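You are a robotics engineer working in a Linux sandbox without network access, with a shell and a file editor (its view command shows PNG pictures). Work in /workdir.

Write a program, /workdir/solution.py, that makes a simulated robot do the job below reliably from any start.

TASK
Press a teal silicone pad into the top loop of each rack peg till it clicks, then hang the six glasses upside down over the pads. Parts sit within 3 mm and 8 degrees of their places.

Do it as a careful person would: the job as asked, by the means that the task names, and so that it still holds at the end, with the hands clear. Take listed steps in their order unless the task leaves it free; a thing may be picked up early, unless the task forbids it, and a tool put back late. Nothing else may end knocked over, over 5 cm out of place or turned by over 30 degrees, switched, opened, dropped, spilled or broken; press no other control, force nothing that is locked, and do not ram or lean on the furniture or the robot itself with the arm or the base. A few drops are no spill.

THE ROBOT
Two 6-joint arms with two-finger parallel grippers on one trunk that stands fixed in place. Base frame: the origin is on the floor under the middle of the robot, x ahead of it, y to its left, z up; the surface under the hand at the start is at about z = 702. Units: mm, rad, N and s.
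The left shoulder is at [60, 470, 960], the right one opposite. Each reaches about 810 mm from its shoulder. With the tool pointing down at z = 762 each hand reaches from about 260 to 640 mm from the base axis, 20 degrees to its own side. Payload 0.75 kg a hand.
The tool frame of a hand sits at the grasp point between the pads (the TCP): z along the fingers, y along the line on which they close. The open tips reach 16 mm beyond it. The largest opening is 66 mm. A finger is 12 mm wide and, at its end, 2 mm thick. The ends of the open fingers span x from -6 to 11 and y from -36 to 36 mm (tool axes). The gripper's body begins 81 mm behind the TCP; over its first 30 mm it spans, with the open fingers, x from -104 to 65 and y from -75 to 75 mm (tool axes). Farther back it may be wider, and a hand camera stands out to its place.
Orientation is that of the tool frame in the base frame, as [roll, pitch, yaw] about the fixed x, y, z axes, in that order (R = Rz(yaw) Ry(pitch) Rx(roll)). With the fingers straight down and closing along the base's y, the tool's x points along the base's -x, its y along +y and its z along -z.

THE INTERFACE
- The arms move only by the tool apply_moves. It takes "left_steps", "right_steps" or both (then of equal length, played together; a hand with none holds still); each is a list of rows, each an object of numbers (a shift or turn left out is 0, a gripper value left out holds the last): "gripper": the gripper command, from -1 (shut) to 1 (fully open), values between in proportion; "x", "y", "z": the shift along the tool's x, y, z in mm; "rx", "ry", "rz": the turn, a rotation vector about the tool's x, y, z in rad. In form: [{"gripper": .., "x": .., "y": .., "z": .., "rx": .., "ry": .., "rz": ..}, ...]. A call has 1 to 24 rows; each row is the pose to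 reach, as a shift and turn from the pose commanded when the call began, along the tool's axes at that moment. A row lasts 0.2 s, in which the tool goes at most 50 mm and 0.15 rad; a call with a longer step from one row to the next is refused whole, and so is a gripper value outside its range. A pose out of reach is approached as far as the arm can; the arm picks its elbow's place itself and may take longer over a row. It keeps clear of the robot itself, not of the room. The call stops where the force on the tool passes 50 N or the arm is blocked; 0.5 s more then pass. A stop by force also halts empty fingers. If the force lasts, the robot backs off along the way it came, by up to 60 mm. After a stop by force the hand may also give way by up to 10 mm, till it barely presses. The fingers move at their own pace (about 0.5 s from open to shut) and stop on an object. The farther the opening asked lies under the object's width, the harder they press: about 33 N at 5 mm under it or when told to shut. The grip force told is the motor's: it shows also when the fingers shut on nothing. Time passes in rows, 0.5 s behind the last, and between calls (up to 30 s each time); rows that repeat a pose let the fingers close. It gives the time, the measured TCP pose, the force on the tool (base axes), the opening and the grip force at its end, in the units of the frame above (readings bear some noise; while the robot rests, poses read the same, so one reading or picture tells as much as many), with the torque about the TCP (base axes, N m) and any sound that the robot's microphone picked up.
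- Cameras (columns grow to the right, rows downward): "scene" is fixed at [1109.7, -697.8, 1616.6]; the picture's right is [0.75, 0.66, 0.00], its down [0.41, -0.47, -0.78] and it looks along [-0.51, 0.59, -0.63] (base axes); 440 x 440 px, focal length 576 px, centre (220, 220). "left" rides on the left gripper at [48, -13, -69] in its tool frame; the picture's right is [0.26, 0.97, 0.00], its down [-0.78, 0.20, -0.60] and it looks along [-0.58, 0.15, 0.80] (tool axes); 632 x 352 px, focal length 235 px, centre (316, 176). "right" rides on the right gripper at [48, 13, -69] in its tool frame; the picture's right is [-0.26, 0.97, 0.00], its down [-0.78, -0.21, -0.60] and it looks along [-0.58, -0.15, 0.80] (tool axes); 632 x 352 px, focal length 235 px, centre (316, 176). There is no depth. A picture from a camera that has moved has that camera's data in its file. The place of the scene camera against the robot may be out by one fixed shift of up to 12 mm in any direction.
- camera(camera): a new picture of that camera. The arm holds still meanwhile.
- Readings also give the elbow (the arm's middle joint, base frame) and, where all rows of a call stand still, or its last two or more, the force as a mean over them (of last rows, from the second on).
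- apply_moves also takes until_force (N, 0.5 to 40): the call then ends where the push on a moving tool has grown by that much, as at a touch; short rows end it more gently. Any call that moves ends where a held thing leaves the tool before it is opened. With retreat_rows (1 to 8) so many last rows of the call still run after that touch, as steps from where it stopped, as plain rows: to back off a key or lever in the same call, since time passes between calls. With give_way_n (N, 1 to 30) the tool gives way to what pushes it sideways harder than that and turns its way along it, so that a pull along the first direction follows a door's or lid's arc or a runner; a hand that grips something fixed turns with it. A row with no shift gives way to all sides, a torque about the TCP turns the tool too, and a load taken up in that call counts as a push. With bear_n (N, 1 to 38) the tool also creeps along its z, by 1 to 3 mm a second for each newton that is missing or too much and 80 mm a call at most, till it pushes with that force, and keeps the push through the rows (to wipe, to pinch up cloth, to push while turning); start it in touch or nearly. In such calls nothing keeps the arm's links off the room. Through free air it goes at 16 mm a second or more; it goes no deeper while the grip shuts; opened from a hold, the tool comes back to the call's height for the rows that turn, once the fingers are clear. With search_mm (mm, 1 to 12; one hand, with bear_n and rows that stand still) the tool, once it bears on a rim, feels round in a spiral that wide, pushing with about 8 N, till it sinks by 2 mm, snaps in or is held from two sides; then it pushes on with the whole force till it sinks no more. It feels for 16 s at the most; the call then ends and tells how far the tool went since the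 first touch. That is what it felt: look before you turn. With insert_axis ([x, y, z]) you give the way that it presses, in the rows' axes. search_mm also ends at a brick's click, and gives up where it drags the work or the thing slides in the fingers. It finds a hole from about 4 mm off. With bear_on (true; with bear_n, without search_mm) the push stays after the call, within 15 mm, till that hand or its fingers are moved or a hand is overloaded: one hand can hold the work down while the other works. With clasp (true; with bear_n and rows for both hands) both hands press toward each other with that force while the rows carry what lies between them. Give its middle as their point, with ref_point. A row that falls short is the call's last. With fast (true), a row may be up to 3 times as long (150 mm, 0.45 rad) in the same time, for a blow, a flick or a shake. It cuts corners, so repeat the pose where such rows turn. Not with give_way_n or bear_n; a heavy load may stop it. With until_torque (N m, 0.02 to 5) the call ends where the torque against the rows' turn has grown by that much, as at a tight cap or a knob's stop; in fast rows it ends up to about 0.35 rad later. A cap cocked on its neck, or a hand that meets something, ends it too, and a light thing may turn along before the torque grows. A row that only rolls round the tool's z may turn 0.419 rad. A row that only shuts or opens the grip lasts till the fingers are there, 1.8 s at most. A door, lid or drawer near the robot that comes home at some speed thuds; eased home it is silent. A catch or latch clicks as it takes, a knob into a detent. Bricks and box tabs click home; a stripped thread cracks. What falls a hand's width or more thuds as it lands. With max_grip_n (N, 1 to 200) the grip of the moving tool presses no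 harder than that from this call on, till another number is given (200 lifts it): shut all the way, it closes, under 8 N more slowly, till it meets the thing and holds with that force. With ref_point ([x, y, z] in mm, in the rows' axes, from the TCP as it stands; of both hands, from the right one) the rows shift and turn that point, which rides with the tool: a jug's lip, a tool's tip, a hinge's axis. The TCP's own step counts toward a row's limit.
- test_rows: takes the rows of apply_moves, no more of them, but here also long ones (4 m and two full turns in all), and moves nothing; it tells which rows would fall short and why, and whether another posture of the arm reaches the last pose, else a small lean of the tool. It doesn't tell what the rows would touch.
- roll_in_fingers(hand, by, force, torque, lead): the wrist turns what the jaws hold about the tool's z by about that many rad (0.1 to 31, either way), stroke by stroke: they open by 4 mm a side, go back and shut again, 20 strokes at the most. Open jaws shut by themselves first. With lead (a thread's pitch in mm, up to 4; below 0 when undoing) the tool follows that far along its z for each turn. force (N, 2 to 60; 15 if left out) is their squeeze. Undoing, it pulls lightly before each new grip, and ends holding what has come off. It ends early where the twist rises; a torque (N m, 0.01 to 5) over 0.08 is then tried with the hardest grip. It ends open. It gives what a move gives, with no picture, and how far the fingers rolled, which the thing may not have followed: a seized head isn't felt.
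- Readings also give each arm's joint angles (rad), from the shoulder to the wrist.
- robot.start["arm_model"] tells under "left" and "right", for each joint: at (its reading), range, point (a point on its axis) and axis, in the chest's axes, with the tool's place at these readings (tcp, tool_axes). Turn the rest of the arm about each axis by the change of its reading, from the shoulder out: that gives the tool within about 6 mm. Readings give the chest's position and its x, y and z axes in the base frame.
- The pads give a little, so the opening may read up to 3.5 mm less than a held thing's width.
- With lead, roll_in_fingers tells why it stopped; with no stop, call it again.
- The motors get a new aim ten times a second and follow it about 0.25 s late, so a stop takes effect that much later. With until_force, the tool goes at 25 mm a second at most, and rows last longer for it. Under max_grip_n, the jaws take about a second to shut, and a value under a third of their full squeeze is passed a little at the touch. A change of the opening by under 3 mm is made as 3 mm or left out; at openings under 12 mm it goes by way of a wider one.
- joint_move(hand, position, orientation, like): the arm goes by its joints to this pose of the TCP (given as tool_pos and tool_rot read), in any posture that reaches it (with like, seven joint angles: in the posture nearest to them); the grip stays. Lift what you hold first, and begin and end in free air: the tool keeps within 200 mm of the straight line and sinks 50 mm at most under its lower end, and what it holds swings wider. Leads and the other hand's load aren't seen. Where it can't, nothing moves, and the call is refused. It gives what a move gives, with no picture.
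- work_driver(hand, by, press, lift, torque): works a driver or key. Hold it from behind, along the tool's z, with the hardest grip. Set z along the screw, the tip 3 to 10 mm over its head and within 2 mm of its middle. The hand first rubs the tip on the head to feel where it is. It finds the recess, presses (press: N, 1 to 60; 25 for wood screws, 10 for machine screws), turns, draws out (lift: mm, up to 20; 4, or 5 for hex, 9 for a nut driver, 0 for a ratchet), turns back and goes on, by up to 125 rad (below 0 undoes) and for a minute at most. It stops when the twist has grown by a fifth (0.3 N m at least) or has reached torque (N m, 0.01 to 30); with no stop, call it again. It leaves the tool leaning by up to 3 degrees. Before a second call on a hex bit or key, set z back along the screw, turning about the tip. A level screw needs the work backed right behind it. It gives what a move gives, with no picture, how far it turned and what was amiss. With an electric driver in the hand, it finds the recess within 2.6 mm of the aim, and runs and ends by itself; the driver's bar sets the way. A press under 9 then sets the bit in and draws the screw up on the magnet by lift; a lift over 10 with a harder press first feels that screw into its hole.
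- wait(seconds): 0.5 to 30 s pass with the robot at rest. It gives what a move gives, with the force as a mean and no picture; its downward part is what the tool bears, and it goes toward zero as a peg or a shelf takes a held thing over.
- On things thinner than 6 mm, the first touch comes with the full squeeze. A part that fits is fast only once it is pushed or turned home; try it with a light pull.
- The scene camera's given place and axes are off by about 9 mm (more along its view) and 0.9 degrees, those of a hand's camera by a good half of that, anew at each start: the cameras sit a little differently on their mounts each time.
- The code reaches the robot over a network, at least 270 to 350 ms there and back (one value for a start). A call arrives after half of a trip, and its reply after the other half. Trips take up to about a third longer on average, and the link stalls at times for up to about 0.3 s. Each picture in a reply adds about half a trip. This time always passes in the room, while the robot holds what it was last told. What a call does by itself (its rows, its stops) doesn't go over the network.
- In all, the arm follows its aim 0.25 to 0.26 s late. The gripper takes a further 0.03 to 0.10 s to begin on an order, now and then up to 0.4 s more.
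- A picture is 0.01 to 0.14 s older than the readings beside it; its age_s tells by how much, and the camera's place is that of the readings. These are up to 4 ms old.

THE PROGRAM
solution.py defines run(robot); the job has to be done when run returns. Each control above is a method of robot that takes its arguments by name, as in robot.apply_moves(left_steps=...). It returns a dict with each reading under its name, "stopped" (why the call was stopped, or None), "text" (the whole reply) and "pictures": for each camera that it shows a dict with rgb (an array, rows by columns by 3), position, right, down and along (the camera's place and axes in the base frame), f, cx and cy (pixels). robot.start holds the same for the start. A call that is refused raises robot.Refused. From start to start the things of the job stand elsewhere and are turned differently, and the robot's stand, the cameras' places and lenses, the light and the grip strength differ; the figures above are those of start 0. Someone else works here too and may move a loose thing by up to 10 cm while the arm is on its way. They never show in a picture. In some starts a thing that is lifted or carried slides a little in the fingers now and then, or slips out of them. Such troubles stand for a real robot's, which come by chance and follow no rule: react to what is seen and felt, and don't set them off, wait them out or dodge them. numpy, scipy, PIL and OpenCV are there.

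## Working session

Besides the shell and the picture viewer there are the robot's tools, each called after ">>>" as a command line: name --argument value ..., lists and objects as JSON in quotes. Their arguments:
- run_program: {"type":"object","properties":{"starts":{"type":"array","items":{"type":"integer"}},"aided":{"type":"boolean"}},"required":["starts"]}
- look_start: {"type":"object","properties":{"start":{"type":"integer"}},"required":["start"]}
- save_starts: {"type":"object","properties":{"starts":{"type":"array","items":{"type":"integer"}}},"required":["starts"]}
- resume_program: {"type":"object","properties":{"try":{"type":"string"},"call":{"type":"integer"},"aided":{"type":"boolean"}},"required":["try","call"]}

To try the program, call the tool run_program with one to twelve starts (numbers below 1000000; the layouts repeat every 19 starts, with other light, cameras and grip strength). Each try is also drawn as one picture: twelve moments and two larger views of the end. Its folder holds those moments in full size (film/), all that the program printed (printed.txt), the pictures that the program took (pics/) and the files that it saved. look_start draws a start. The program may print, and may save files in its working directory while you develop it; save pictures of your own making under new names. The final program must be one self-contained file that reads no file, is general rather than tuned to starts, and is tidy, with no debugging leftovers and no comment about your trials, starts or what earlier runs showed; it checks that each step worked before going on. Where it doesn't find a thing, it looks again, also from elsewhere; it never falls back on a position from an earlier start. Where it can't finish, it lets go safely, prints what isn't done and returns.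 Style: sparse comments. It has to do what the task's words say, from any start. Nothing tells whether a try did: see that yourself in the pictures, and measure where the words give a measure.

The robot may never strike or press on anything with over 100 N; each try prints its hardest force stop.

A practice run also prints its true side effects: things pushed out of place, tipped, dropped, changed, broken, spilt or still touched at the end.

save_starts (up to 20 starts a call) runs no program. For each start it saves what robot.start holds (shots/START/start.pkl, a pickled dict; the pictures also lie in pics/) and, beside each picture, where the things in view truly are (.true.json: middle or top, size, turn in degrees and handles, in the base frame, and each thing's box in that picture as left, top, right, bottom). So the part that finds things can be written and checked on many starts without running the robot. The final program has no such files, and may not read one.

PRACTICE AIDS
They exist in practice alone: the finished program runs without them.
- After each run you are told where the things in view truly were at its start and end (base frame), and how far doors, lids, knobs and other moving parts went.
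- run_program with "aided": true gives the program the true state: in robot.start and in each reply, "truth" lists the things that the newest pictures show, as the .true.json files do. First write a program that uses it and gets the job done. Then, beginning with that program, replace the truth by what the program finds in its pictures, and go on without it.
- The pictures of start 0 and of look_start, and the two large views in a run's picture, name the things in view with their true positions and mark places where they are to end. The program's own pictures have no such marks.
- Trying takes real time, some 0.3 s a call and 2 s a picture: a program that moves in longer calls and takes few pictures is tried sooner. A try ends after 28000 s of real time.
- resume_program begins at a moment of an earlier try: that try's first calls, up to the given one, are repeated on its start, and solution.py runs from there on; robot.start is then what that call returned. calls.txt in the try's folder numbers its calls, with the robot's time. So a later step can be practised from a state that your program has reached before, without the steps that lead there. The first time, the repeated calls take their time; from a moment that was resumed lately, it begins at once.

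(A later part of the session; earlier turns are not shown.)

```bash
cd /workdir && ./L 115 | grep TRIAL; wc -l src/*.py; cat src/k_glasses.py
```

```text
625 1341 TRIAL (40, 11, 52) spin 0 yaw 134 w 62.5 62.5 up 10 1.0 tilt 178 dx 1 lost at 5 3.5 62.5
641 1367 TRIAL (40, 11, 52) spin 15 yaw 147 w 63.1 63.1 up 12 0.0 tilt 180 dx -4 lost at 5 1.7 48.1
655 1393 TRIAL (40, 11, 52) spin -3 yaw 130 w 62.8 62.8 up 11 0.0 tilt 179 dx -7 lost at 10 2.1 25.3
670 1417 TRIAL (40, 11, 52) spin 9 yaw 145 w 62.8 62.8 up 11 0.0 tilt 180 dx -5 lost at 5 0.1 49.0
685 1443 TRIAL (40, 11, 52) spin -12 yaw 124 w 63.1 63.1 up 10 0.0 tilt 180 dx -4 lost at 5 2.8 47.7
700 1468 TRIAL (40, 11, 52) spin 3 yaw 139 w 62.4 62.4 up 9 0.0 tilt 180 dx -3 lost at 5 3.3 49.0
715 1493 TRIAL (40, 11, 52) spin -10 yaw 125 w 63.0 63.0 up 11 0.0 tilt 180 dx -3 lost at 5 3.3 47.4
729 1516 TRIAL (40, 11, 52) spin 8 yaw 143 w 62.7 62.7 up 10 0.0 tilt 180 dx -4 lost at 6.5 0.1 48.8
745 1543 TRIAL (33, 7, 48) spin 0 yaw 131 w 62.2 61.9 up 9 0.0 tilt 180 dx -8 lost at 5 1.6 45.3
836 1723 TRIAL (45, 10, 52) spin -3 yaw 177 w 0.0 0.0 up 17 0.0 tilt 179 dx -26 lost at 5 19.4 0.0
857 1765 TRIAL (45, 10, 52) spin -12 yaw 171 w 62.7 62.7 up 11 0.0 tilt 177 dx -3 lost at 5 0.0 44.4
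891 1822 TRIAL (45, 10, 52) spin -10 yaw 156 w 0.0 0.0 up 9 0.0 tilt 167 dx -34 lost at 5 19.4 0.0
919 1873 TRIAL (45, 10, 52) spin 8 yaw 165 w 21.8 0.0 up 7 0.0 tilt 165 dx -51 lost at 5 17.8 0.0
935 1902 TRIAL (25, 6, 45) spin 0 yaw 147 w 65.5 61.3 up 12 -1.0 tilt 173 dx -17 lost at 6.5 0.3 43.8
949 1926 TRIAL (25, 6, 45) spin 15 yaw 139 w 64.3 61.3 up 9 0.0 tilt 176 dx -15 lost at 8 2.4 44.9
1022 2064 TRIAL (25, 6, 45) spin -10 yaw 143 w 0.0 0.0 up 26 0.0 tilt 179 dx -39 lost at 5 19.6 0.0
1036 2090 TRIAL (25, 6, 45) spin 8 yaw 176 w 64.0 63.4 up 13 0.0 tilt 174 dx -13 lost at 8 1.2 34.4
  132 src/a_geometry.py
  200 src/b_arm.py
  129 src/c_image.py
  191 src/d_rack.py
   65 src/e_pad.py
  164 src/f_glass.py
   49 src/g_room.py
  271 src/h_cell.py
  229 src/i_pads.py
  162 src/j_slide.py
  235 src/k_glasses.py
   70 src/l_fallen.py
  110 src/z_run.py
 2007 total
# ---- Handling glasses. They are wider than the fingertips open, so the left hand takes them by the wall, and the
# right hand by the foot, slantwise and deep between its fingers, where these stand farther apart.

PEG_ORDER = (1, 4, 0, 2, 3, 5)
PINCH_HEIGHT = 94.0
FOOT_HOLD = shift([-19.4, 0, -32]) @ turn(1, -25 * DEG) @ shift(-11 * Z)


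def rim_grips(cell, spot):
    """Tool poses that pinch an upright glass's wall, and how far each of them leans along it, camera up."""
    spin, lean, flip = grid(SPINS[::2], np.array([0, 18, 30, 40, 50, 60]) * DEG, [np.pi / 2, -np.pi / 2]).T
    wall = shift(spot) @ turn(2, spin) @ shift(cell.size * np.array([39.6, 0, PINCH_HEIGHT])) @ turn(1, np.pi + 0.07)
    inset = np.c_[np.full(len(lean), -1.5), 0 * lean, 6 * np.sin(lean) - 4]
    return wall @ turn(2, flip) @ turn(1, lean) @ shift(inset), lean


def find_rim(cell, arm, spot, least):
    """Where a hand's camera sees a glass stand, near a spot, or None."""
    view = arm.look()
    found = spot_glasses([view], spot - 110, spot + 110, cell.table, cell.size, 0.75, 0)
    LOG('  rim', spot, [(f[0] - spot, round(float(f[1]), 2)) for f in found[:2]])
    KEEP('rim', view=view, guess=shift(spot), size=cell.size, table=cell.table)
    return next((other for other, score in found if score > least and nearest(other, cell.glasses) > 50), None)


def go_over_glass(cell, spot):
    """Brings a hand over a glass. Returns its arm and the tool pose that pinches the glass's wall."""
    tools, lean = rim_grips(cell, spot)
    for arm in (cell.left, cell.right):
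        grip = cell.choose_low(arm, tools, 30, 50 * lean)
        if grip is not None:
            LOG('glass', spot, arm.side, 'lean', angle_between(grip[:3, 2], -Z) / DEG)
            cell.travel(arm, shift(60 * Z) @ grip, width=OPEN)
            return arm, grip
    raise Failed("a glass stands where no hand can get at it")


def take_glass(cell, index):
    """Lifts a glass by its wall. Returns the arm that holds it."""
    spot = cell.glasses.pop(index)
    for _ in range(3):
        arm, grip = go_over_glass(cell, spot)
        seen = find_rim(cell, arm, spot, 0.27)
        if seen is None:
            raise Failed("a glass isn't where it was seen")
        moved, spot = seen - spot, seen
        if norm(moved) < 12:
            break
    else:
        raise Failed("a glass isn't made out")
    grip = shift(moved) @ grip
    TRUE('embossed', spot + 52 * Z)
    with arm.dip():
        for height in (32, 1.5):
            arm.line(shift(height * Z) @ grip, speed=50, width=30)
            seen = find_rim(cell, arm, spot, 0.2)
            if seen is not None and norm(seen - spot) > 8:
                raise Failed("a glass has moved")
        arm.settle(grip, (2.5, 1.2, 2))
        arm.glass = inv(arm.tool) @ shift(spot)
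        arm.glass[1, 3] = place(inv(grip), spot)[1]
        arm.grip(0)
    LOG('  pinch', arm.width)
    if arm.width < 1.2:
        raise Failed("a glass wasn't gripped")
    return arm


def plan_handover(cell, held):
    """Where the left hand offers the glass, level under its fingers and low, and how the right hand comes at it."""
    left, right, pinch = cell.left, cell.right, heading_of(inv(held)[:3, 3])
    spins = pinch + np.array([-96, -84, 84, 96]) * DEG
    x, y, heading, dip, spin = grid([280, 320, 370], [0, 60, 120], range(60, 121, 10), [-15, 0, 15], spins).T
    for up in (170, 205, 250, 320, 400):
        offers = pose(aim(heading * DEG, dip * DEG, np.pi - pinch), np.c_[x, y, np.full(len(x), cell.table + up)])
        poses = [(right, offers @ turn(2, spin) @ shift(-back * Z) @ inv(FOOT_HOLD)) for back in (0, 50, 100)]
        poses.append((left, offers @ inv(held)))
        ease = np.min([arm.leeway(tools) for arm, tools in poses], 0)
        twisted = np.nan_to_num(np.abs(right.inverse(poses[0][1])[:, [3, 5]]).sum(1))
        order = np.argsort(0.03 * twisted - np.minimum(ease, 0.45))[:(ease > 0.3).sum()]
        for some in np.array_split(order, 8):
            room = np.min([cell.room(arm, tools[some]) for arm, tools in poses], 0)
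            for best in some[room > 35]:
                LOG('handover', x[best], y[best], up, heading[best], dip[best], ease[best], left.inverse(poses[3][1][best]), right.inverse(poses[0][1][best]))
                return offers[best], spin[best]
    raise Failed("there is no room to hand a glass over")


def find_foot(cell, glass):
    """Comes at an offered glass along its axis, looking as it goes. Returns the glass's pose."""
    arm, views = cell.right, []
    for back in (100, 70, 35):
        arm.line(glass @ shift(-back * Z) @ inv(FOOT_HOLD), speed=60)
        views.append(arm.look())
        KEEP('offer', view=views[-1], guess=glass, size=cell.size)
        for share in (back / 90, 0.35):
            spread = share * np.array([0.06, 0.06, 0.001, 3, 3, 3])
            glass, quality = fit_glass(views, glass, spread, cell.size, pivot=PINCH_HEIGHT)
        LOG('  foot', back, untwist(inv(arm.tool @ FOOT_HOLD @ shift(back * Z)) @ glass) * [57, 57, 57, 1, 1, 1], quality)
        if quality < 0.36:
            raise Failed("an offered glass isn't made out")
    return glass


def grip_foot(cell, glass):
    arm = cell.right
    for back in (16, 0):
        tool = glass @ shift(-back * Z) @ inv(FOOT_HOLD)
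        arm.line(tool, speed=30)
        arm.settle(tool, (1.6, 1, 1.6 + back / 8), FOOT_HOLD)
    LOG('  at', untwist(inv(arm.tool @ FOOT_HOLD) @ glass) * [57, 57, 57, 1, 1, 1])
    if not 55 < arm.grip(0) < OPEN - 0.8:
        LOG('  width', arm.width)
        arm.release(OPEN)
        raise Failed("the right hand doesn't get hold of a glass")
    arm.glass = FOOT_HOLD


def hand_over(cell):
    left, right = cell.left, cell.right
    offer, spin = plan_handover(cell, left.glass)
    cell.travel(left, offer @ inv(left.glass))
    LOG('  offered', left.width)
    glass, cell.at_work = left.tool @ left.glass @ turn(2, spin), None
    cell.travel(right, glass @ shift(-100 * Z) @ inv(FOOT_HOLD), width=OPEN)
    with right.dip(-glass[:3, 2]):
        grip_foot(cell, find_foot(cell, glass))
        left.release(24)
    cell.at_work = left.side


def check_glass(cell, view):
    arm = cell.right
    seen, quality = fit_glass([view], arm.tool @ arm.glass, (0.015, 0.04, 0.001, 2, 0.3, 1), cell.size)
    LOG('  held', untwist(inv(arm.tool @ FOOT_HOLD) @ seen) * [57, 57, 57, 1, 1, 1], quality, arm.width)
    KEEP('ingrip', view=view, guess=arm.tool @ arm.glass, size=cell.size, spread=(0.015, 0.04, 0.001, 2, 0.3, 1))
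    if arm.width < 50:
        raise Failed("a glass has left the right hand")
    arm.glass = inv(arm.tool) @ seen
    return seen


def go_over_peg(cell, peg, hold, height):
    """Brings the right hand over a peg, a little outward, where the fingertips can pass the rack's handle.
    Returns how the glass will hang, in the rack's frame."""
    arm, (x, y, _) = cell.right, LOOPS[peg]
    places = cell.hanging(peg) @ turn(2, np.pi * (x > 0) + SPINS / 4)
    tools = cell.rack @ places @ inv(hold)
    room = cell.room(arm, tools, points=cell.obstacles(arm, but=peg))
    best = cell.choose(arm, tools, room, 8 * np.abs(SPINS / 4) - 5 * np.clip(room, -3, 12), least=-3)
    if best is None:
        raise Failed("a peg is out of reach")
    LOG('hang', peg, SPINS[best] / 4 / DEG, room[best], arm.leeway(tools[best]))
    cell.travel(arm, cell.rack @ shift([7 * np.sign(x), 0.035 * y, height]) @ places[best] @ inv(hold), OPEN)
    return places[best]


def let_go_at(cell, peg, glass):
    arm = cell.right
    arm.rise(3, speed=20)
    arm.settle(shift(1.8 * Z) @ glass @ shift(cell.drift) @ inv(arm.glass), (0.6, 0.6, 1), arm.glass)
    LOG('  drop', (inv(glass) @ arm.tool @ arm.glass)[:3, 3], cell.drift[:2])
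    cell.hung[peg] = np.inf
    arm.release(OPEN)
    arm.rise(35, speed=40)


def centre_glass(cell, peg, glass, limits):
    """From just above a peg, takes its glass up again and again till it is no farther off its pad than the limit.
    Returns the pose that it should have."""
    arm = cell.right
    for limit in limits + (np.inf,):
        view = arm.look()
        KEEP('hung', view=view, guess=glass, size=cell.size, spread=(0.02, 0.02, 0.001, 2, 2, 2))
        seen, quality = fit_hung_glass(view, glass, cell.size)
        off = pad_under(view, seen, cell.size) if quality > 0.35 else None
        LOG('  hung', seen[:3, 3] - glass[:3, 3], seen[:2, 2] / DEG, quality, 'off', None if off is None else off @ seen[:3, :2])
        CHECK(peg, seen, off)
        if off is None and peg in cell.hung:
            raise Failed("a hung glass isn't made out")
        if off is None:
            break
        if cell.hung.get(peg) == np.inf:
            cell.drift = np.clip(cell.drift + 0.5 * np.clip(off @ seen[:3, :3], -3, 3), -3, 3)
        cell.hung[peg], glass = norm(off), pose(glass, seen[:3, 3] + off)
        if norm(off) < limit:
            break
        cell.regrips += 1
        grip_foot(cell, seen)
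        del cell.hung[peg]
        check_glass(cell, arm.look())
        let_go_at(cell, peg, glass)
    return glass


def hang_glass(cell, peg):
    """Hangs the glass in the right hand over a pad."""
    arm = cell.right
    for _ in range(3):
        held, hanging = arm.glass, go_over_peg(cell, peg, arm.glass, 120)
        view = arm.look()
        check_glass(cell, view)
        if norm((arm.glass - held)[:3, 3]) < 2.5:
            break
    goal = cell.sight_rack(arm, view) @ hanging
    with arm.dip():
        entered, past_handle = shift(np.outer([-40, -78], Z)) @ arm.tool
        arm.line(entered, speed=50)
        if arm.tool[2, 3] > entered[2, 3] + 8:
            raise Failed("a glass catches on the way to its pad")
        arm.line(past_handle, shift(12 * Z) @ goal @ inv(arm.glass), speed=70)
        arm.lower(goal @ inv(arm.glass))
        LOG('  down', (arm.tool @ arm.glass)[:3, 3] - goal[:3, 3], (arm.forward(arm.goal) @ arm.glass)[2, 3] - goal[2, 3], arm.force)
        view = arm.look()
        glass = check_glass(cell, view)
        off = pad_under(view, glass, cell.size)
        LOG('  off', off)
        arm.relax()
        if norm((glass - goal)[:3, 3]) > 10:
            raise Failed("a glass doesn't come to rest on its pad")
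        goal = goal if off is None else pose(goal, glass[:3, 3] + off)
        let_go_at(cell, peg, goal)
        goal = centre_glass(cell, peg, goal, (1.5, 1.5, 1.7, 1.9, 2.1))
    LOG('  nudged', (goal - cell.rack @ hanging)[:2, 3])
    if norm((goal - cell.rack @ hanging)[:2, 3]) > 4:
        cell.seek_rack()


def inspect_peg(cell, peg):
    """Centres the glass on a peg if need be. Tells whether there is one."""
    hanging = go_over_peg(cell, peg, FOOT_HOLD, 120)
    with cell.right.dip():
        cell.right.rise(-82)
        centre_glass(cell, peg, cell.rack @ hanging, (2.1, 2.0, 2.2, 2.5))
    return peg in cell.hung
```

```bash
cd /workdir && cat t/e42.py; cat src/z_run.py
```

```text
FROM=('109_start102',607)
def H(tilt,h,t): return shift([-2-.362*t,0,16-t])@turn(1,-tilt*DEG)@shift(-h*Z)
def cap(robot,arm,n):
    r=robot.apply_moves(right_steps=[{'gripper':-1.0},{}],max_grip_n=n); arm.read(r); return r
def trial(robot,cell,peg,hold,spin,tag):
    arm=cell.right
    want=lambda: cell.rack@cell.hanging(peg)@turn(2,np.pi*(LOOPS[peg,0]>0)+spin*DEG)
    glass=want(); arm.line(glass@shift(-18*Z)@inv(hold),speed=60); cell.sight_rack(arm,arm.look()); glass=want()
    t=min(things('emboss'),key=lambda t:norm(t['centre']-glass[:3,3])); c=place(_S['W'],t['centre'])
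    seen=pose(glass,[c[0],c[1],glass[2,3]])
    tool=seen@inv(hold); arm.line(shift(12*Z)@tool,speed=40); arm.line(tool,speed=40); arm.settle(tool,(1.6,1,1.6),hold)
    w0=arm.grip(0); arm.line(shift(18*Z)@glass@inv(hold),speed=30); w=arm.width; up=(arm.tool@hold)[2,3]-glass[2,3]
    for n in (16,12.5,10,8,6.5,5):
        r=cap(robot,arm,n)
        if r['stopped'] or arm.width<w-2.5: break
    arm.look(); t2=min(things('emboss'),key=lambda t:norm(t['centre']-glass[:3,3]))
    arm.read(robot.apply_moves(right_steps=[{'gripper':1.0},{},{}],max_grip_n=200))
    LOG('TRIAL',tag,'spin',spin,'yaw',round((t['yaw']-heading_of(glass[:3,0])/DEG)%360),'w',w0,w,'up',round(up),t2['centre'][2]-t['centre'][2],'tilt',t2['tilt'],'dx',round((place(_S['W'],t2['centre'])-glass[:3,3])@glass[:3,0]),'lost at',n,r['right_grip_force'],r['right_width'])
    arm.rise(6)
def _run(robot):
    cell=LOAD(robot,*FROM); arm=cell.right; peg=4
    go_over_peg(cell,peg,FOOT_HOLD,120); arm.rise(-92)
    for g in ((40,11,52),(33,7,48),(45,10,52),(25,6,45)):
      for spin in (0,15,-3,9,-12,3,-10,8):
        succeeds(trial,robot,cell,peg,H(*g),spin,g)
# ---- The job

def hang_next_glass(cell, failures):
    free = [peg for peg in PEG_ORDER if peg not in cell.hung]
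    if not free:
        cell.regrips = 0
        return all(inspect_peg(cell, peg) for peg in PEG_ORDER) and not cell.regrips
    if cell.right.glass is None:
        if failures and inspect_peg(cell, free[0]):  # a glass that slipped may have fallen onto its peg
            return False
        fetch_glass(cell, failures)
    if cell.right.glass is not None:
        hang_glass(cell, free[0])
    return False


def fetch_glass(cell, failures):
    """Gets a glass into the right hand, or else a step nearer to that."""
    if cell.glasses:
        arm = take_glass(cell, np.argsort(nearest(cell.glasses, SHOULDER["left"]))[failures % len(cell.glasses)])
        if arm is cell.left and angle_between(arm.tool[:3, 2], -Z) < 24 * DEG:
            hand_over(cell)
        else:
            set_aside(cell, arm)
    elif failures and cell.fallen:
        retrieve_glass(cell, cell.fallen.pop(failures % len(cell.fallen)))
    else:
        raise Failed("a glass wasn't found")


def empty_hands(cell, keep_glass=False):
    for arm in cell.arms.values():
        if arm.width < 1.2:
            arm.pad = arm.glass = None
        if arm.pad is not None or arm.glass is not None and not (keep_glass and arm.holds_foot):
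            set_aside(cell, arm)


def recover(cell):
    near = cell.arms[cell.at_work or "right"].tool[:3, 3]
    empty_hands(cell, keep_glass=True)
    with suppress(Failed):
        cell.seek_rack()
    if cell.right.glass is None:
        cell.survey(near=near)


def persist(cell, step):
    """Repeats a step till it reports the end. After a failure the table is looked over anew."""
    failures = 0
    for _ in range(40):
        SAVE(cell, step.__name__)
        try:
            if failures:
                recover(cell)
            if step(cell, failures):
                return
            failures = 0
        except Failed as reason:
            LOG('FAILED', reason)
            failures += 1
            if failures > 6:
                raise
    raise Failed("the work doesn't come to an end")


def fill_rack(cell, views):
    cell.survey(views)
    for step in (clear_way, bring_rack, fit_next_pad, hang_next_glass):
        persist(cell, step)


def park(cell):
    for arm in cell.arms.values():
        cell.travel(arm, rest_pose(arm))


def succeeds(stage, *arguments):
    try:
        stage(*arguments)
    except Failed as reason:
        print("Broke off a step:", reason)
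        return False
    return True


def work(cell):
    """The rack is drawn near to be filled. Things that it hems in there can be got at once it is back in its place."""
    first_views, cell.home = cell.calibrate(), cell.rack
    LOG(gauge(cell))
    for views in (first_views, []):
        filled = succeeds(fill_rack, cell, views)
        persist(cell, return_rack)
        if filled:
            break


def run(robot):
    cell = Cell(robot)
    succeeds(work, cell)
    succeeds(park, cell)
    LOG('END', np.array(list(cell.hung.values())))
    FINAL()
    missing = {"pads aren't in": 6 - len(cell.padded), "glasses aren't hung": 6 - len(cell.hung),
               "glasses may hang off the middle of their pads": sum(off > 3 for off in cell.hung.values())}
    for what, count in missing.items():
        if count:
            print(f"Not done: {count} {what}")
    if cell.home is not None and apart(cell.home, cell.rack) > 47:
        print("Not done: the rack isn't back in its place")
```

```bash
cd /workdir && cat src/a_geometry.py src/b_arm.py src/g_room.py
```

```text
import itertools
from collections import namedtuple
from contextlib import contextmanager, suppress

import cv2
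import numpy as np
from scipy import ndimage
from scipy.optimize import least_squares
from scipy.spatial import cKDTree
from scipy.spatial.transform import Rotation

DEG = np.pi / 180
SPINS = np.arange(-180, 180, 5) * DEG
X, Y, Z = np.eye(3)
SIDES = ("left", "right")


class Failed(Exception):
    pass


# ---- Geometry

def norm(v):
    return np.linalg.norm(v, axis=-1)


def unit(v):
    return np.asarray(v) / (norm(v)[..., None] + 1e-12)


def pose(rot=np.eye(3), at=(0, 0, 0)):
    rot, at = np.asarray(rot), np.asarray(at)
    out = np.zeros(np.broadcast_shapes(rot.shape[:-2], at.shape[:-1]) + (4, 4))
    out[..., :3, :3], out[..., :3, 3], out[..., 3, 3] = rot[..., :3, :3], at, 1
    return out


def shift(by):
    return pose(at=by)


def turn(axis, angle):
    out = np.zeros(np.shape(angle) + (4, 4))
    i, j = (axis + 1) % 3, (axis + 2) % 3
    out[..., axis, axis] = out[..., 3, 3] = 1
    out[..., i, i] = out[..., j, j] = np.cos(angle)
    out[..., j, i], out[..., i, j] = np.sin(angle), -np.sin(angle)
    return out


def inv(frame):
    back = np.swapaxes(frame[..., :3, :3], -1, -2)
    return pose(back, -(back @ frame[..., :3, 3:])[..., 0])


def scaled(frame, factor):
    return pose(frame, factor * frame[..., :3, 3])


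def place(frame, points):
    points = np.asarray(points, float)
    moved = points @ np.swapaxes(frame[..., :3, :3], -1, -2)
    return moved + (frame[..., :3, 3] if points.ndim == 1 else frame[..., None, :3, 3])


def twist(step):
    return pose(Rotation.from_rotvec(step[..., :3]).as_matrix(), step[..., 3:6])


def untwist(frame):
    return np.concatenate([Rotation.from_matrix(frame[..., :3, :3]).as_rotvec(), frame[..., :3, 3]], -1)


def blend(a, b, share):
    return a @ twist(np.multiply.outer(share, untwist(inv(a) @ b)))


def aim(heading, dip, roll=0.0):
    """The tool points along heading, dip below the level; at roll 0 its camera is underneath."""
    return turn(2, heading) @ turn(1, np.pi / 2 + dip) @ turn(2, roll)


def frame_along(axis, at):
    side = unit(np.cross(Y if abs(axis[1]) < 0.9 else X, axis))
    return pose(np.c_[side, np.cross(axis, side), axis], at)


def heading_of(v):
    return np.arctan2(v[..., 1], v[..., 0])


def angle_between(a, b):
    return np.arccos(np.clip((unit(a) * unit(b)).sum(-1), -1, 1))


def ring(radius, height, count):
    t = np.arange(count) * 2 * np.pi / count
    return np.c_[radius * np.cos(t), radius * np.sin(t), np.full(count, height)]


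def grid(*axes):
    return np.stack(np.meshgrid(*axes, indexing="ij"), -1).reshape(-1, len(axes)).astype(float)


# ---- Kinematics

SHOULDER = {"left": np.array([60.0, 470, 960]), "right": np.array([60.0, -470, 960])}
MIRROR = {"left": -1, "right": 1}
UPPER_ARM, FOREARM, HAND = np.array([59.55, 0, 300]), 300.0, 199.7
LOWEST = np.array([-3.05, -1.815, 0.3, -3.05, 0.2, -3.05])
HIGHEST = np.array([3.05, 1.22, 3.1, 3.05, 2.199, 3.05])


def links(side, q):
    """Frames of the elbow, the wrist and the tool."""
    s, q = MIRROR[side], np.moveaxis(q, -1, 0)
    elbow = shift(SHOULDER[side]) @ turn(2, s * q[0]) @ turn(1, q[1]) @ shift(UPPER_ARM)
    wrist = elbow @ turn(1, q[2]) @ shift(FOREARM * Z)
    return elbow, wrist, wrist @ turn(2, s * q[3]) @ turn(1, q[4]) @ turn(2, s * q[5]) @ shift(HAND * Z)


def inverse(side, tool):
    """Joint angles with the elbow up; NaN out of reach."""
    s, upper, crook = MIRROR[side], norm(UPPER_ARM), np.arctan2(UPPER_ARM[0], UPPER_ARM[2])
    w = tool[..., :3, 3] - HAND * tool[..., :3, 2] - SHOULDER[side]
    cos = (norm(w) ** 2 - upper ** 2 - FOREARM ** 2) / (2 * upper * FOREARM)
    bend = np.arccos(np.where(np.abs(cos) <= 1, cos, np.nan))
    lift = np.arctan2(norm(w[..., :2]), w[..., 2]) - np.arctan2(FOREARM * np.sin(bend), upper + FOREARM * cos)
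    m = inv(turn(2, heading_of(w)) @ turn(1, lift + bend)) @ tool
    return np.stack([s * heading_of(w), lift - crook, bend + crook, s * np.arctan2(m[..., 1, 2], m[..., 0, 2]),
                     np.arccos(np.clip(m[..., 2, 2], -1, 1)), s * np.arctan2(m[..., 2, 1], -m[..., 2, 0])], -1)
# ---- Arms

OPEN = 66.0
TIP = np.array([2.8, 0, 16])
STIFFNESS = np.array([43, 265, 227, 78, 37, 10.4]) * 1e3
MOST_GIVE = np.array([0.2, 0.08, 0.06, 0.08, 0.1, 0.05])


def nominal_eye(side):
    s = -MIRROR[side]
    u, _, v = np.linalg.svd([[0.256 * s, -0.7757, -0.5768], [0.967, 0.2054 * s, 0.1528 * s], [0, -0.5968, 0.8025]])
    return pose(u @ v, [48, -13.1 * s, -69.6 - 0.8 * s])


def stride(before, after):
    """The length of a step, or of one that takes as long as its turn."""
    step = untwist(inv(before) @ after)
    return np.maximum(norm(step[..., 3:]), 340 * norm(step[..., :3]))


class Arm:
    """Moves in true coordinates: it allows for its mount, its joints' zero errors, their sag and their sticking."""

    def __init__(self, robot, side):
        self.robot, self.side = robot, side
        self.zero, self.mount, self.eye = np.zeros(6), np.eye(4), nominal_eye(side)
        self.lean, self.heard = np.zeros(6), ""
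        self.pad = self.glass = None  # the pose of what it holds, in the tool's frame
        self.read(robot.start)
        self.goal = self.q

    def read(self, reply):
        told = np.delete(reply[self.side + "_joint angles"], 2)
        tool = pose(Rotation.from_euler("xyz", reply[self.side + "_tool_rot"]).as_matrix(),
                    reply[self.side + "_tool_pos"])
        fine = inverse(self.side, pose(blend(tool, links(self.side, told)[2], 0.5), tool[:3, 3]))
        self.q = fine if np.abs(fine - told).max() < 0.02 else told
        self.width = reply[self.side + "_width"]
        self.force = np.array(reply[self.side + "_force"])
        self.stopped = reply.get("stopped")
        self.heard += str(reply.get("heard", ""))

    def forward(self, q):
        return self.mount @ links(self.side, q + self.zero)[2]

    def inverse(self, tool):
        return inverse(self.side, inv(self.mount) @ tool) - self.zero

    @property
    def tool(self):
        return self.forward(self.q)

    @property
    def camera(self):
        return self.tool @ self.eye

    @property
    def holds_foot(self):
        return self.glass is not None and self.glass[2, 2] > 0

    def leeway(self, tools):
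        """How far the joints stay from their limits at these poses; negative out of reach."""
        q = self.inverse(tools)
        return np.nan_to_num(np.minimum(q - LOWEST, HIGHEST - q).min(-1), nan=-1.0)

    def rates(self, q, point):
        """How a point of the tool moves with each joint."""
        return (place(self.forward(q + 1e-4 * np.eye(6)), point) - place(self.forward(q), point)) / 1e-4

    def friction(self, q):
        """By how much each joint sticks, and by how much it sags."""
        reach = norm((links(self.side, q)[1][:3, 3] - SHOULDER[self.side])[:2])
        play = np.array([5.5, max(0.027 * reach - 2, 3), 6.5, 1, 1, 4.5])
        return play * 0.8e-3, np.array([0, 0.027 * reach + 2, 13, 0, 0, 0]) * 1e-3

    def follow(self, path, loaded=False, rest=2, width=None):
        """Plays joint angles as rows, counted from where the arm is or, if it is loaded, from its last goal."""
        path = list(path) + [path[-1]] * rest
        if not loaded:
            self.goal = self.q
        while path:
            origin = inv(links(self.side, self.goal + self.lean - self.friction(self.goal)[1])[2])
            poses = [np.eye(4)]
            while path and len(poses) < 24 and norm(untwist(poses[-1])[:3]) < 1.8:
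                q = path.pop(0)
                play, sag = self.friction(q)
                self.lean, self.goal = np.clip(self.lean + play * (q - self.goal) / 0.002, -play, play), q
                last, new = poses[-1], origin @ links(self.side, q + self.lean - sag)[2]
                poses += [new] if stride(last, new) < 49 else [blend(last, new, 0.5), new]
            rows = [dict(zip(("rx", "ry", "rz", "x", "y", "z"), untwist(new).tolist())) for new in poses[1:]]
            if width is not None:
                rows[0]["gripper"] = float(2 * width / OPEN - 1)
            try:
                self.read(self.robot.apply_moves(**{self.side + "_steps": rows}))
            except self.robot.Refused as reason:
                self.stopped = f"refused: {reason}"
            if self.stopped:
                self.goal = self.q
                raise Failed(f"the {self.side} arm was {self.stopped}")

    def pace(self, dense, speed):
        """Rows along a finely sampled joint path, eased at both ends; speed in mm/s."""
        if not np.abs(np.diff(dense, axis=0)).max() < 0.6:
            raise Failed(f"the {self.side} arm can't reach")
        tools = self.forward(dense)
        along = np.r_[0, np.cumsum(stride(tools[:-1], tools[1:]) + 1e-6)]
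        for count in itertools.count(1):
            rate = np.minimum(np.minimum(np.arange(1, count + 1), np.arange(count, 0, -1)) / 3, 1)
            if rate.sum() * speed * 0.2 >= along[-1]:
                at = np.cumsum(rate) / rate.sum() * along[-1]
                return np.stack([np.interp(at, along, joint) for joint in dense.T], -1)

    def route(self, stops, speed):
        legs = [self.inverse(blend(a, b, np.linspace(0, 1, 16))) for a, b in zip(stops, stops[1:])]
        return self.pace(np.vstack(legs), speed)

    def line(self, *tools, speed=120, loaded=False, width=None):
        self.follow(self.route([self.forward(self.goal if loaded else self.q), *tools], speed), loaded, width=width)

    def swing(self, tool):
        self.follow(self.pace(np.linspace(self.q, self.inverse(tool), 24), 200))

    def rise(self, by, speed=70):
        self.line(shift(by * Z) @ self.tool, speed=speed)

    @contextmanager
    def dip(self, way_out=Z):
        """Whatever happens meanwhile, the hand afterwards comes straight out again as far as it went in."""
        entry = self.tool
        try:
            yield
        finally:
            self.line(shift(max((entry - self.tool)[:3, 3] @ way_out, 0) * way_out) @ self.tool, speed=70)

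    def settle(self, tool, within, part=shift(TIP)):
        """Brings a part of the tool to its place, within so much along its axes. The wrist, which sticks least,
        does the last bit."""
        target, ease = (tool @ part)[:3, 3], 1e-3 * np.array([0.25, 0.12, 0.2, 1, 1, 0.1])
        for slack in np.linspace(1, 2.2, 13):
            now = self.tool @ part
            miss = target - now[:3, 3]
            if norm(miss @ now[:3, :3] / within) < slack:
                break
            if norm(miss) > 4 or norm(untwist(inv(self.tool) @ tool)[:3]) > 1.5 * DEG:
                self.line(tool, speed=40)
            else:
                rates = self.rates(self.q, part[:3, 3]) * ease[:, None]
                self.follow([self.q + ease * (rates @ np.linalg.solve(rates.T @ rates + 2e-4 * np.eye(3), miss))])
        LOG('    settle', round((slack - 1) * 10), miss @ now[:3, :3]) if slack > 1.65 else 0

    def lower(self, tool, beyond=16):
        """Goes down to a pose, and on till the load rests on something."""
        for depth in range(1, beyond, 2):
            self.line(shift(-depth * Z) @ tool, speed=15, loaded=True)
            if self.tool[2, 3] > tool[2, 3] - depth + 4:
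                break

    def wound_up(self, q, force):
        """The goal at which the soft joints, held at these angles, make the fingertips exert this force."""
        return np.clip(q + self.rates(q, TIP) @ force / STIFFNESS, LOWEST, HIGHEST)

    def push(self, tool, force, speed=20):
        self.follow(self.pace(np.linspace(self.goal, self.wound_up(self.inverse(tool), force), 8), speed), True)

    def drag(self, tools, speed):
        """Leads a load along these poses, keeping ahead of it by as much as the soft joints give."""
        path = self.inverse(tools) + np.clip(self.goal - self.q, -MOST_GIVE, MOST_GIVE)
        self.follow(self.pace(np.vstack([self.goal, np.clip(path, LOWEST, HIGHEST)]), speed), True)
        LOG('  lag', (self.tool - tools[-1])[:3, 3].round(), ((self.goal - self.q) * 1e3).round(), self.width, round(norm(self.force))) if VERBOSE else 0

    def outward(self, point):
        return unit((point - SHOULDER[self.side]) * [1, 1, 0])

    def heave(self, tool):
        """Moves a load that the shoulder can hold but hardly raise; rather than that, the hand goes farther out."""
        tools = shift(np.outer(range(30), self.outward(tool[:3, 3]))) @ tool
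        for _ in range(5):
            raising = np.maximum(self.q[1] - self.inverse(tools)[:, 1], 0)
            self.drag(tools[[np.argmin(np.nan_to_num(raising, nan=1))]], 60)
            if self.tool[2, 3] > tool[2, 3] - 3:
                break

    def relax(self):
        with suppress(Failed):
            self.follow(self.pace(np.array([self.goal, self.q]), 100), True)

    def grip(self, width):
        self.follow([self.goal], True, 3, width)
        return self.width

    def release(self, width):
        self.pad = self.glass = None
        for _ in range(3):
            with suppress(Failed):
                if self.grip(width) > width - 0.7:
                    break

    def look(self):
        rgb = np.asarray(self.robot.camera(camera=self.side)["pictures"][self.side]["rgb"], np.uint8)
        return View(rgb, self.camera, finger_mask(self.eye, self.width))
# ---- Keeping clear of things

HAND_BOXES = np.array([[[-21, -75, -108], [21, 75, -78]], [[-35, -35, -230], [35, 35, -100]],
                       [[20, -24, -88], [62, 24, -68]], [[-107, -22, -140], [-35, 22, -87]]], float)
PLATFORM_FRONT, PLATFORM_TOP = 182.0, 835.0
RACK_POINTS = np.vstack([WIRES[:, :3], grid([-88, 88], np.arange(-105, 106, 15), [15]),
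                         grid(np.arange(-70, 71, 14), [-128, 128], [15])]
                        + [handle(np.arange(-120, 121, 6)) + (x, 0, 1.5) for x in (-5.5, 5.5)])
GLASS_POINTS = np.vstack([ring(wall_radius(h), h, 24) for h in (30, 55, 80, 104)] + [ring(28, 0, 12), ring(34.7, 5, 60)])


def hand_corners(width):
    """The last four are the fingertips."""
    fingers = [grid([-2 - 0.362 * t, 7.8 + 0.203 * t], np.multiply([-1, 1], width / 2 + 2 + 0.437 * t), [16 - t])
               for t in (55, 0)]
    return np.vstack([grid(*box.T) for box in HAND_BOXES] + fingers)


def hand_distance(local, width):
    """Roughly how far points, given in the tool's frame, lie from the hand."""
    x, y, t = local[..., 0], np.abs(local[..., 1]) - width / 2, 16 - local[..., 2]
    nearest = np.maximum.reduce([x - 7.8 - 0.203 * t, -2 - 0.362 * t - x, 0.101 * t - y, y - 2 - 0.45 * t,
                                 -t, t - 95, np.abs(x) - 26, y - 30])
    for low, high in HAND_BOXES:
        out = np.maximum(low - local, local - high)
        nearest = np.minimum(nearest, np.maximum(np.maximum(out[..., 0], out[..., 1]), out[..., 2]))
    return nearest


def clearance(arm, qs, points, table, width=OPEN, glass=None):
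    """The least distance of hand, forearm and held glass from the points, the table and the robot's platform."""
    elbow, wrist, tool = (arm.mount @ frame for frame in links(arm.side, qs + arm.zero))
    body = place(tool, hand_corners(width))
    if glass is not None:
        body = np.hstack([place(tool @ glass, GLASS_POINTS[::3]), body])
    least = np.minimum(body[:, :-4, 2].min(1) - table,
                       np.maximum(body[..., 0] - PLATFORM_FRONT, body[..., 2] - PLATFORM_TOP).min(1))
    base = body - SHOULDER[arm.side]
    least = np.minimum(least, np.maximum(norm(base[..., :2]) - 80, base[..., 2] - 50).min(1))
    points = points[cKDTree(place(tool, -130 * Z)).query(points)[0] < 300]
    if len(points):
        least = np.minimum(least, hand_distance(place(inv(tool), points), width).min(1))
        local = place(inv(wrist), points)
        local[..., 2] -= np.clip(local[..., 2], -FOREARM, 0)
        least = np.minimum(least, norm(local).min(1) - 38)
        if glass is not None:
            local = place(inv(tool @ glass), points)
            least = np.minimum(least, np.maximum(norm(local[..., :2]) - 42, np.abs(local[..., 2] - 52) - 52).min(1))
    return least
```

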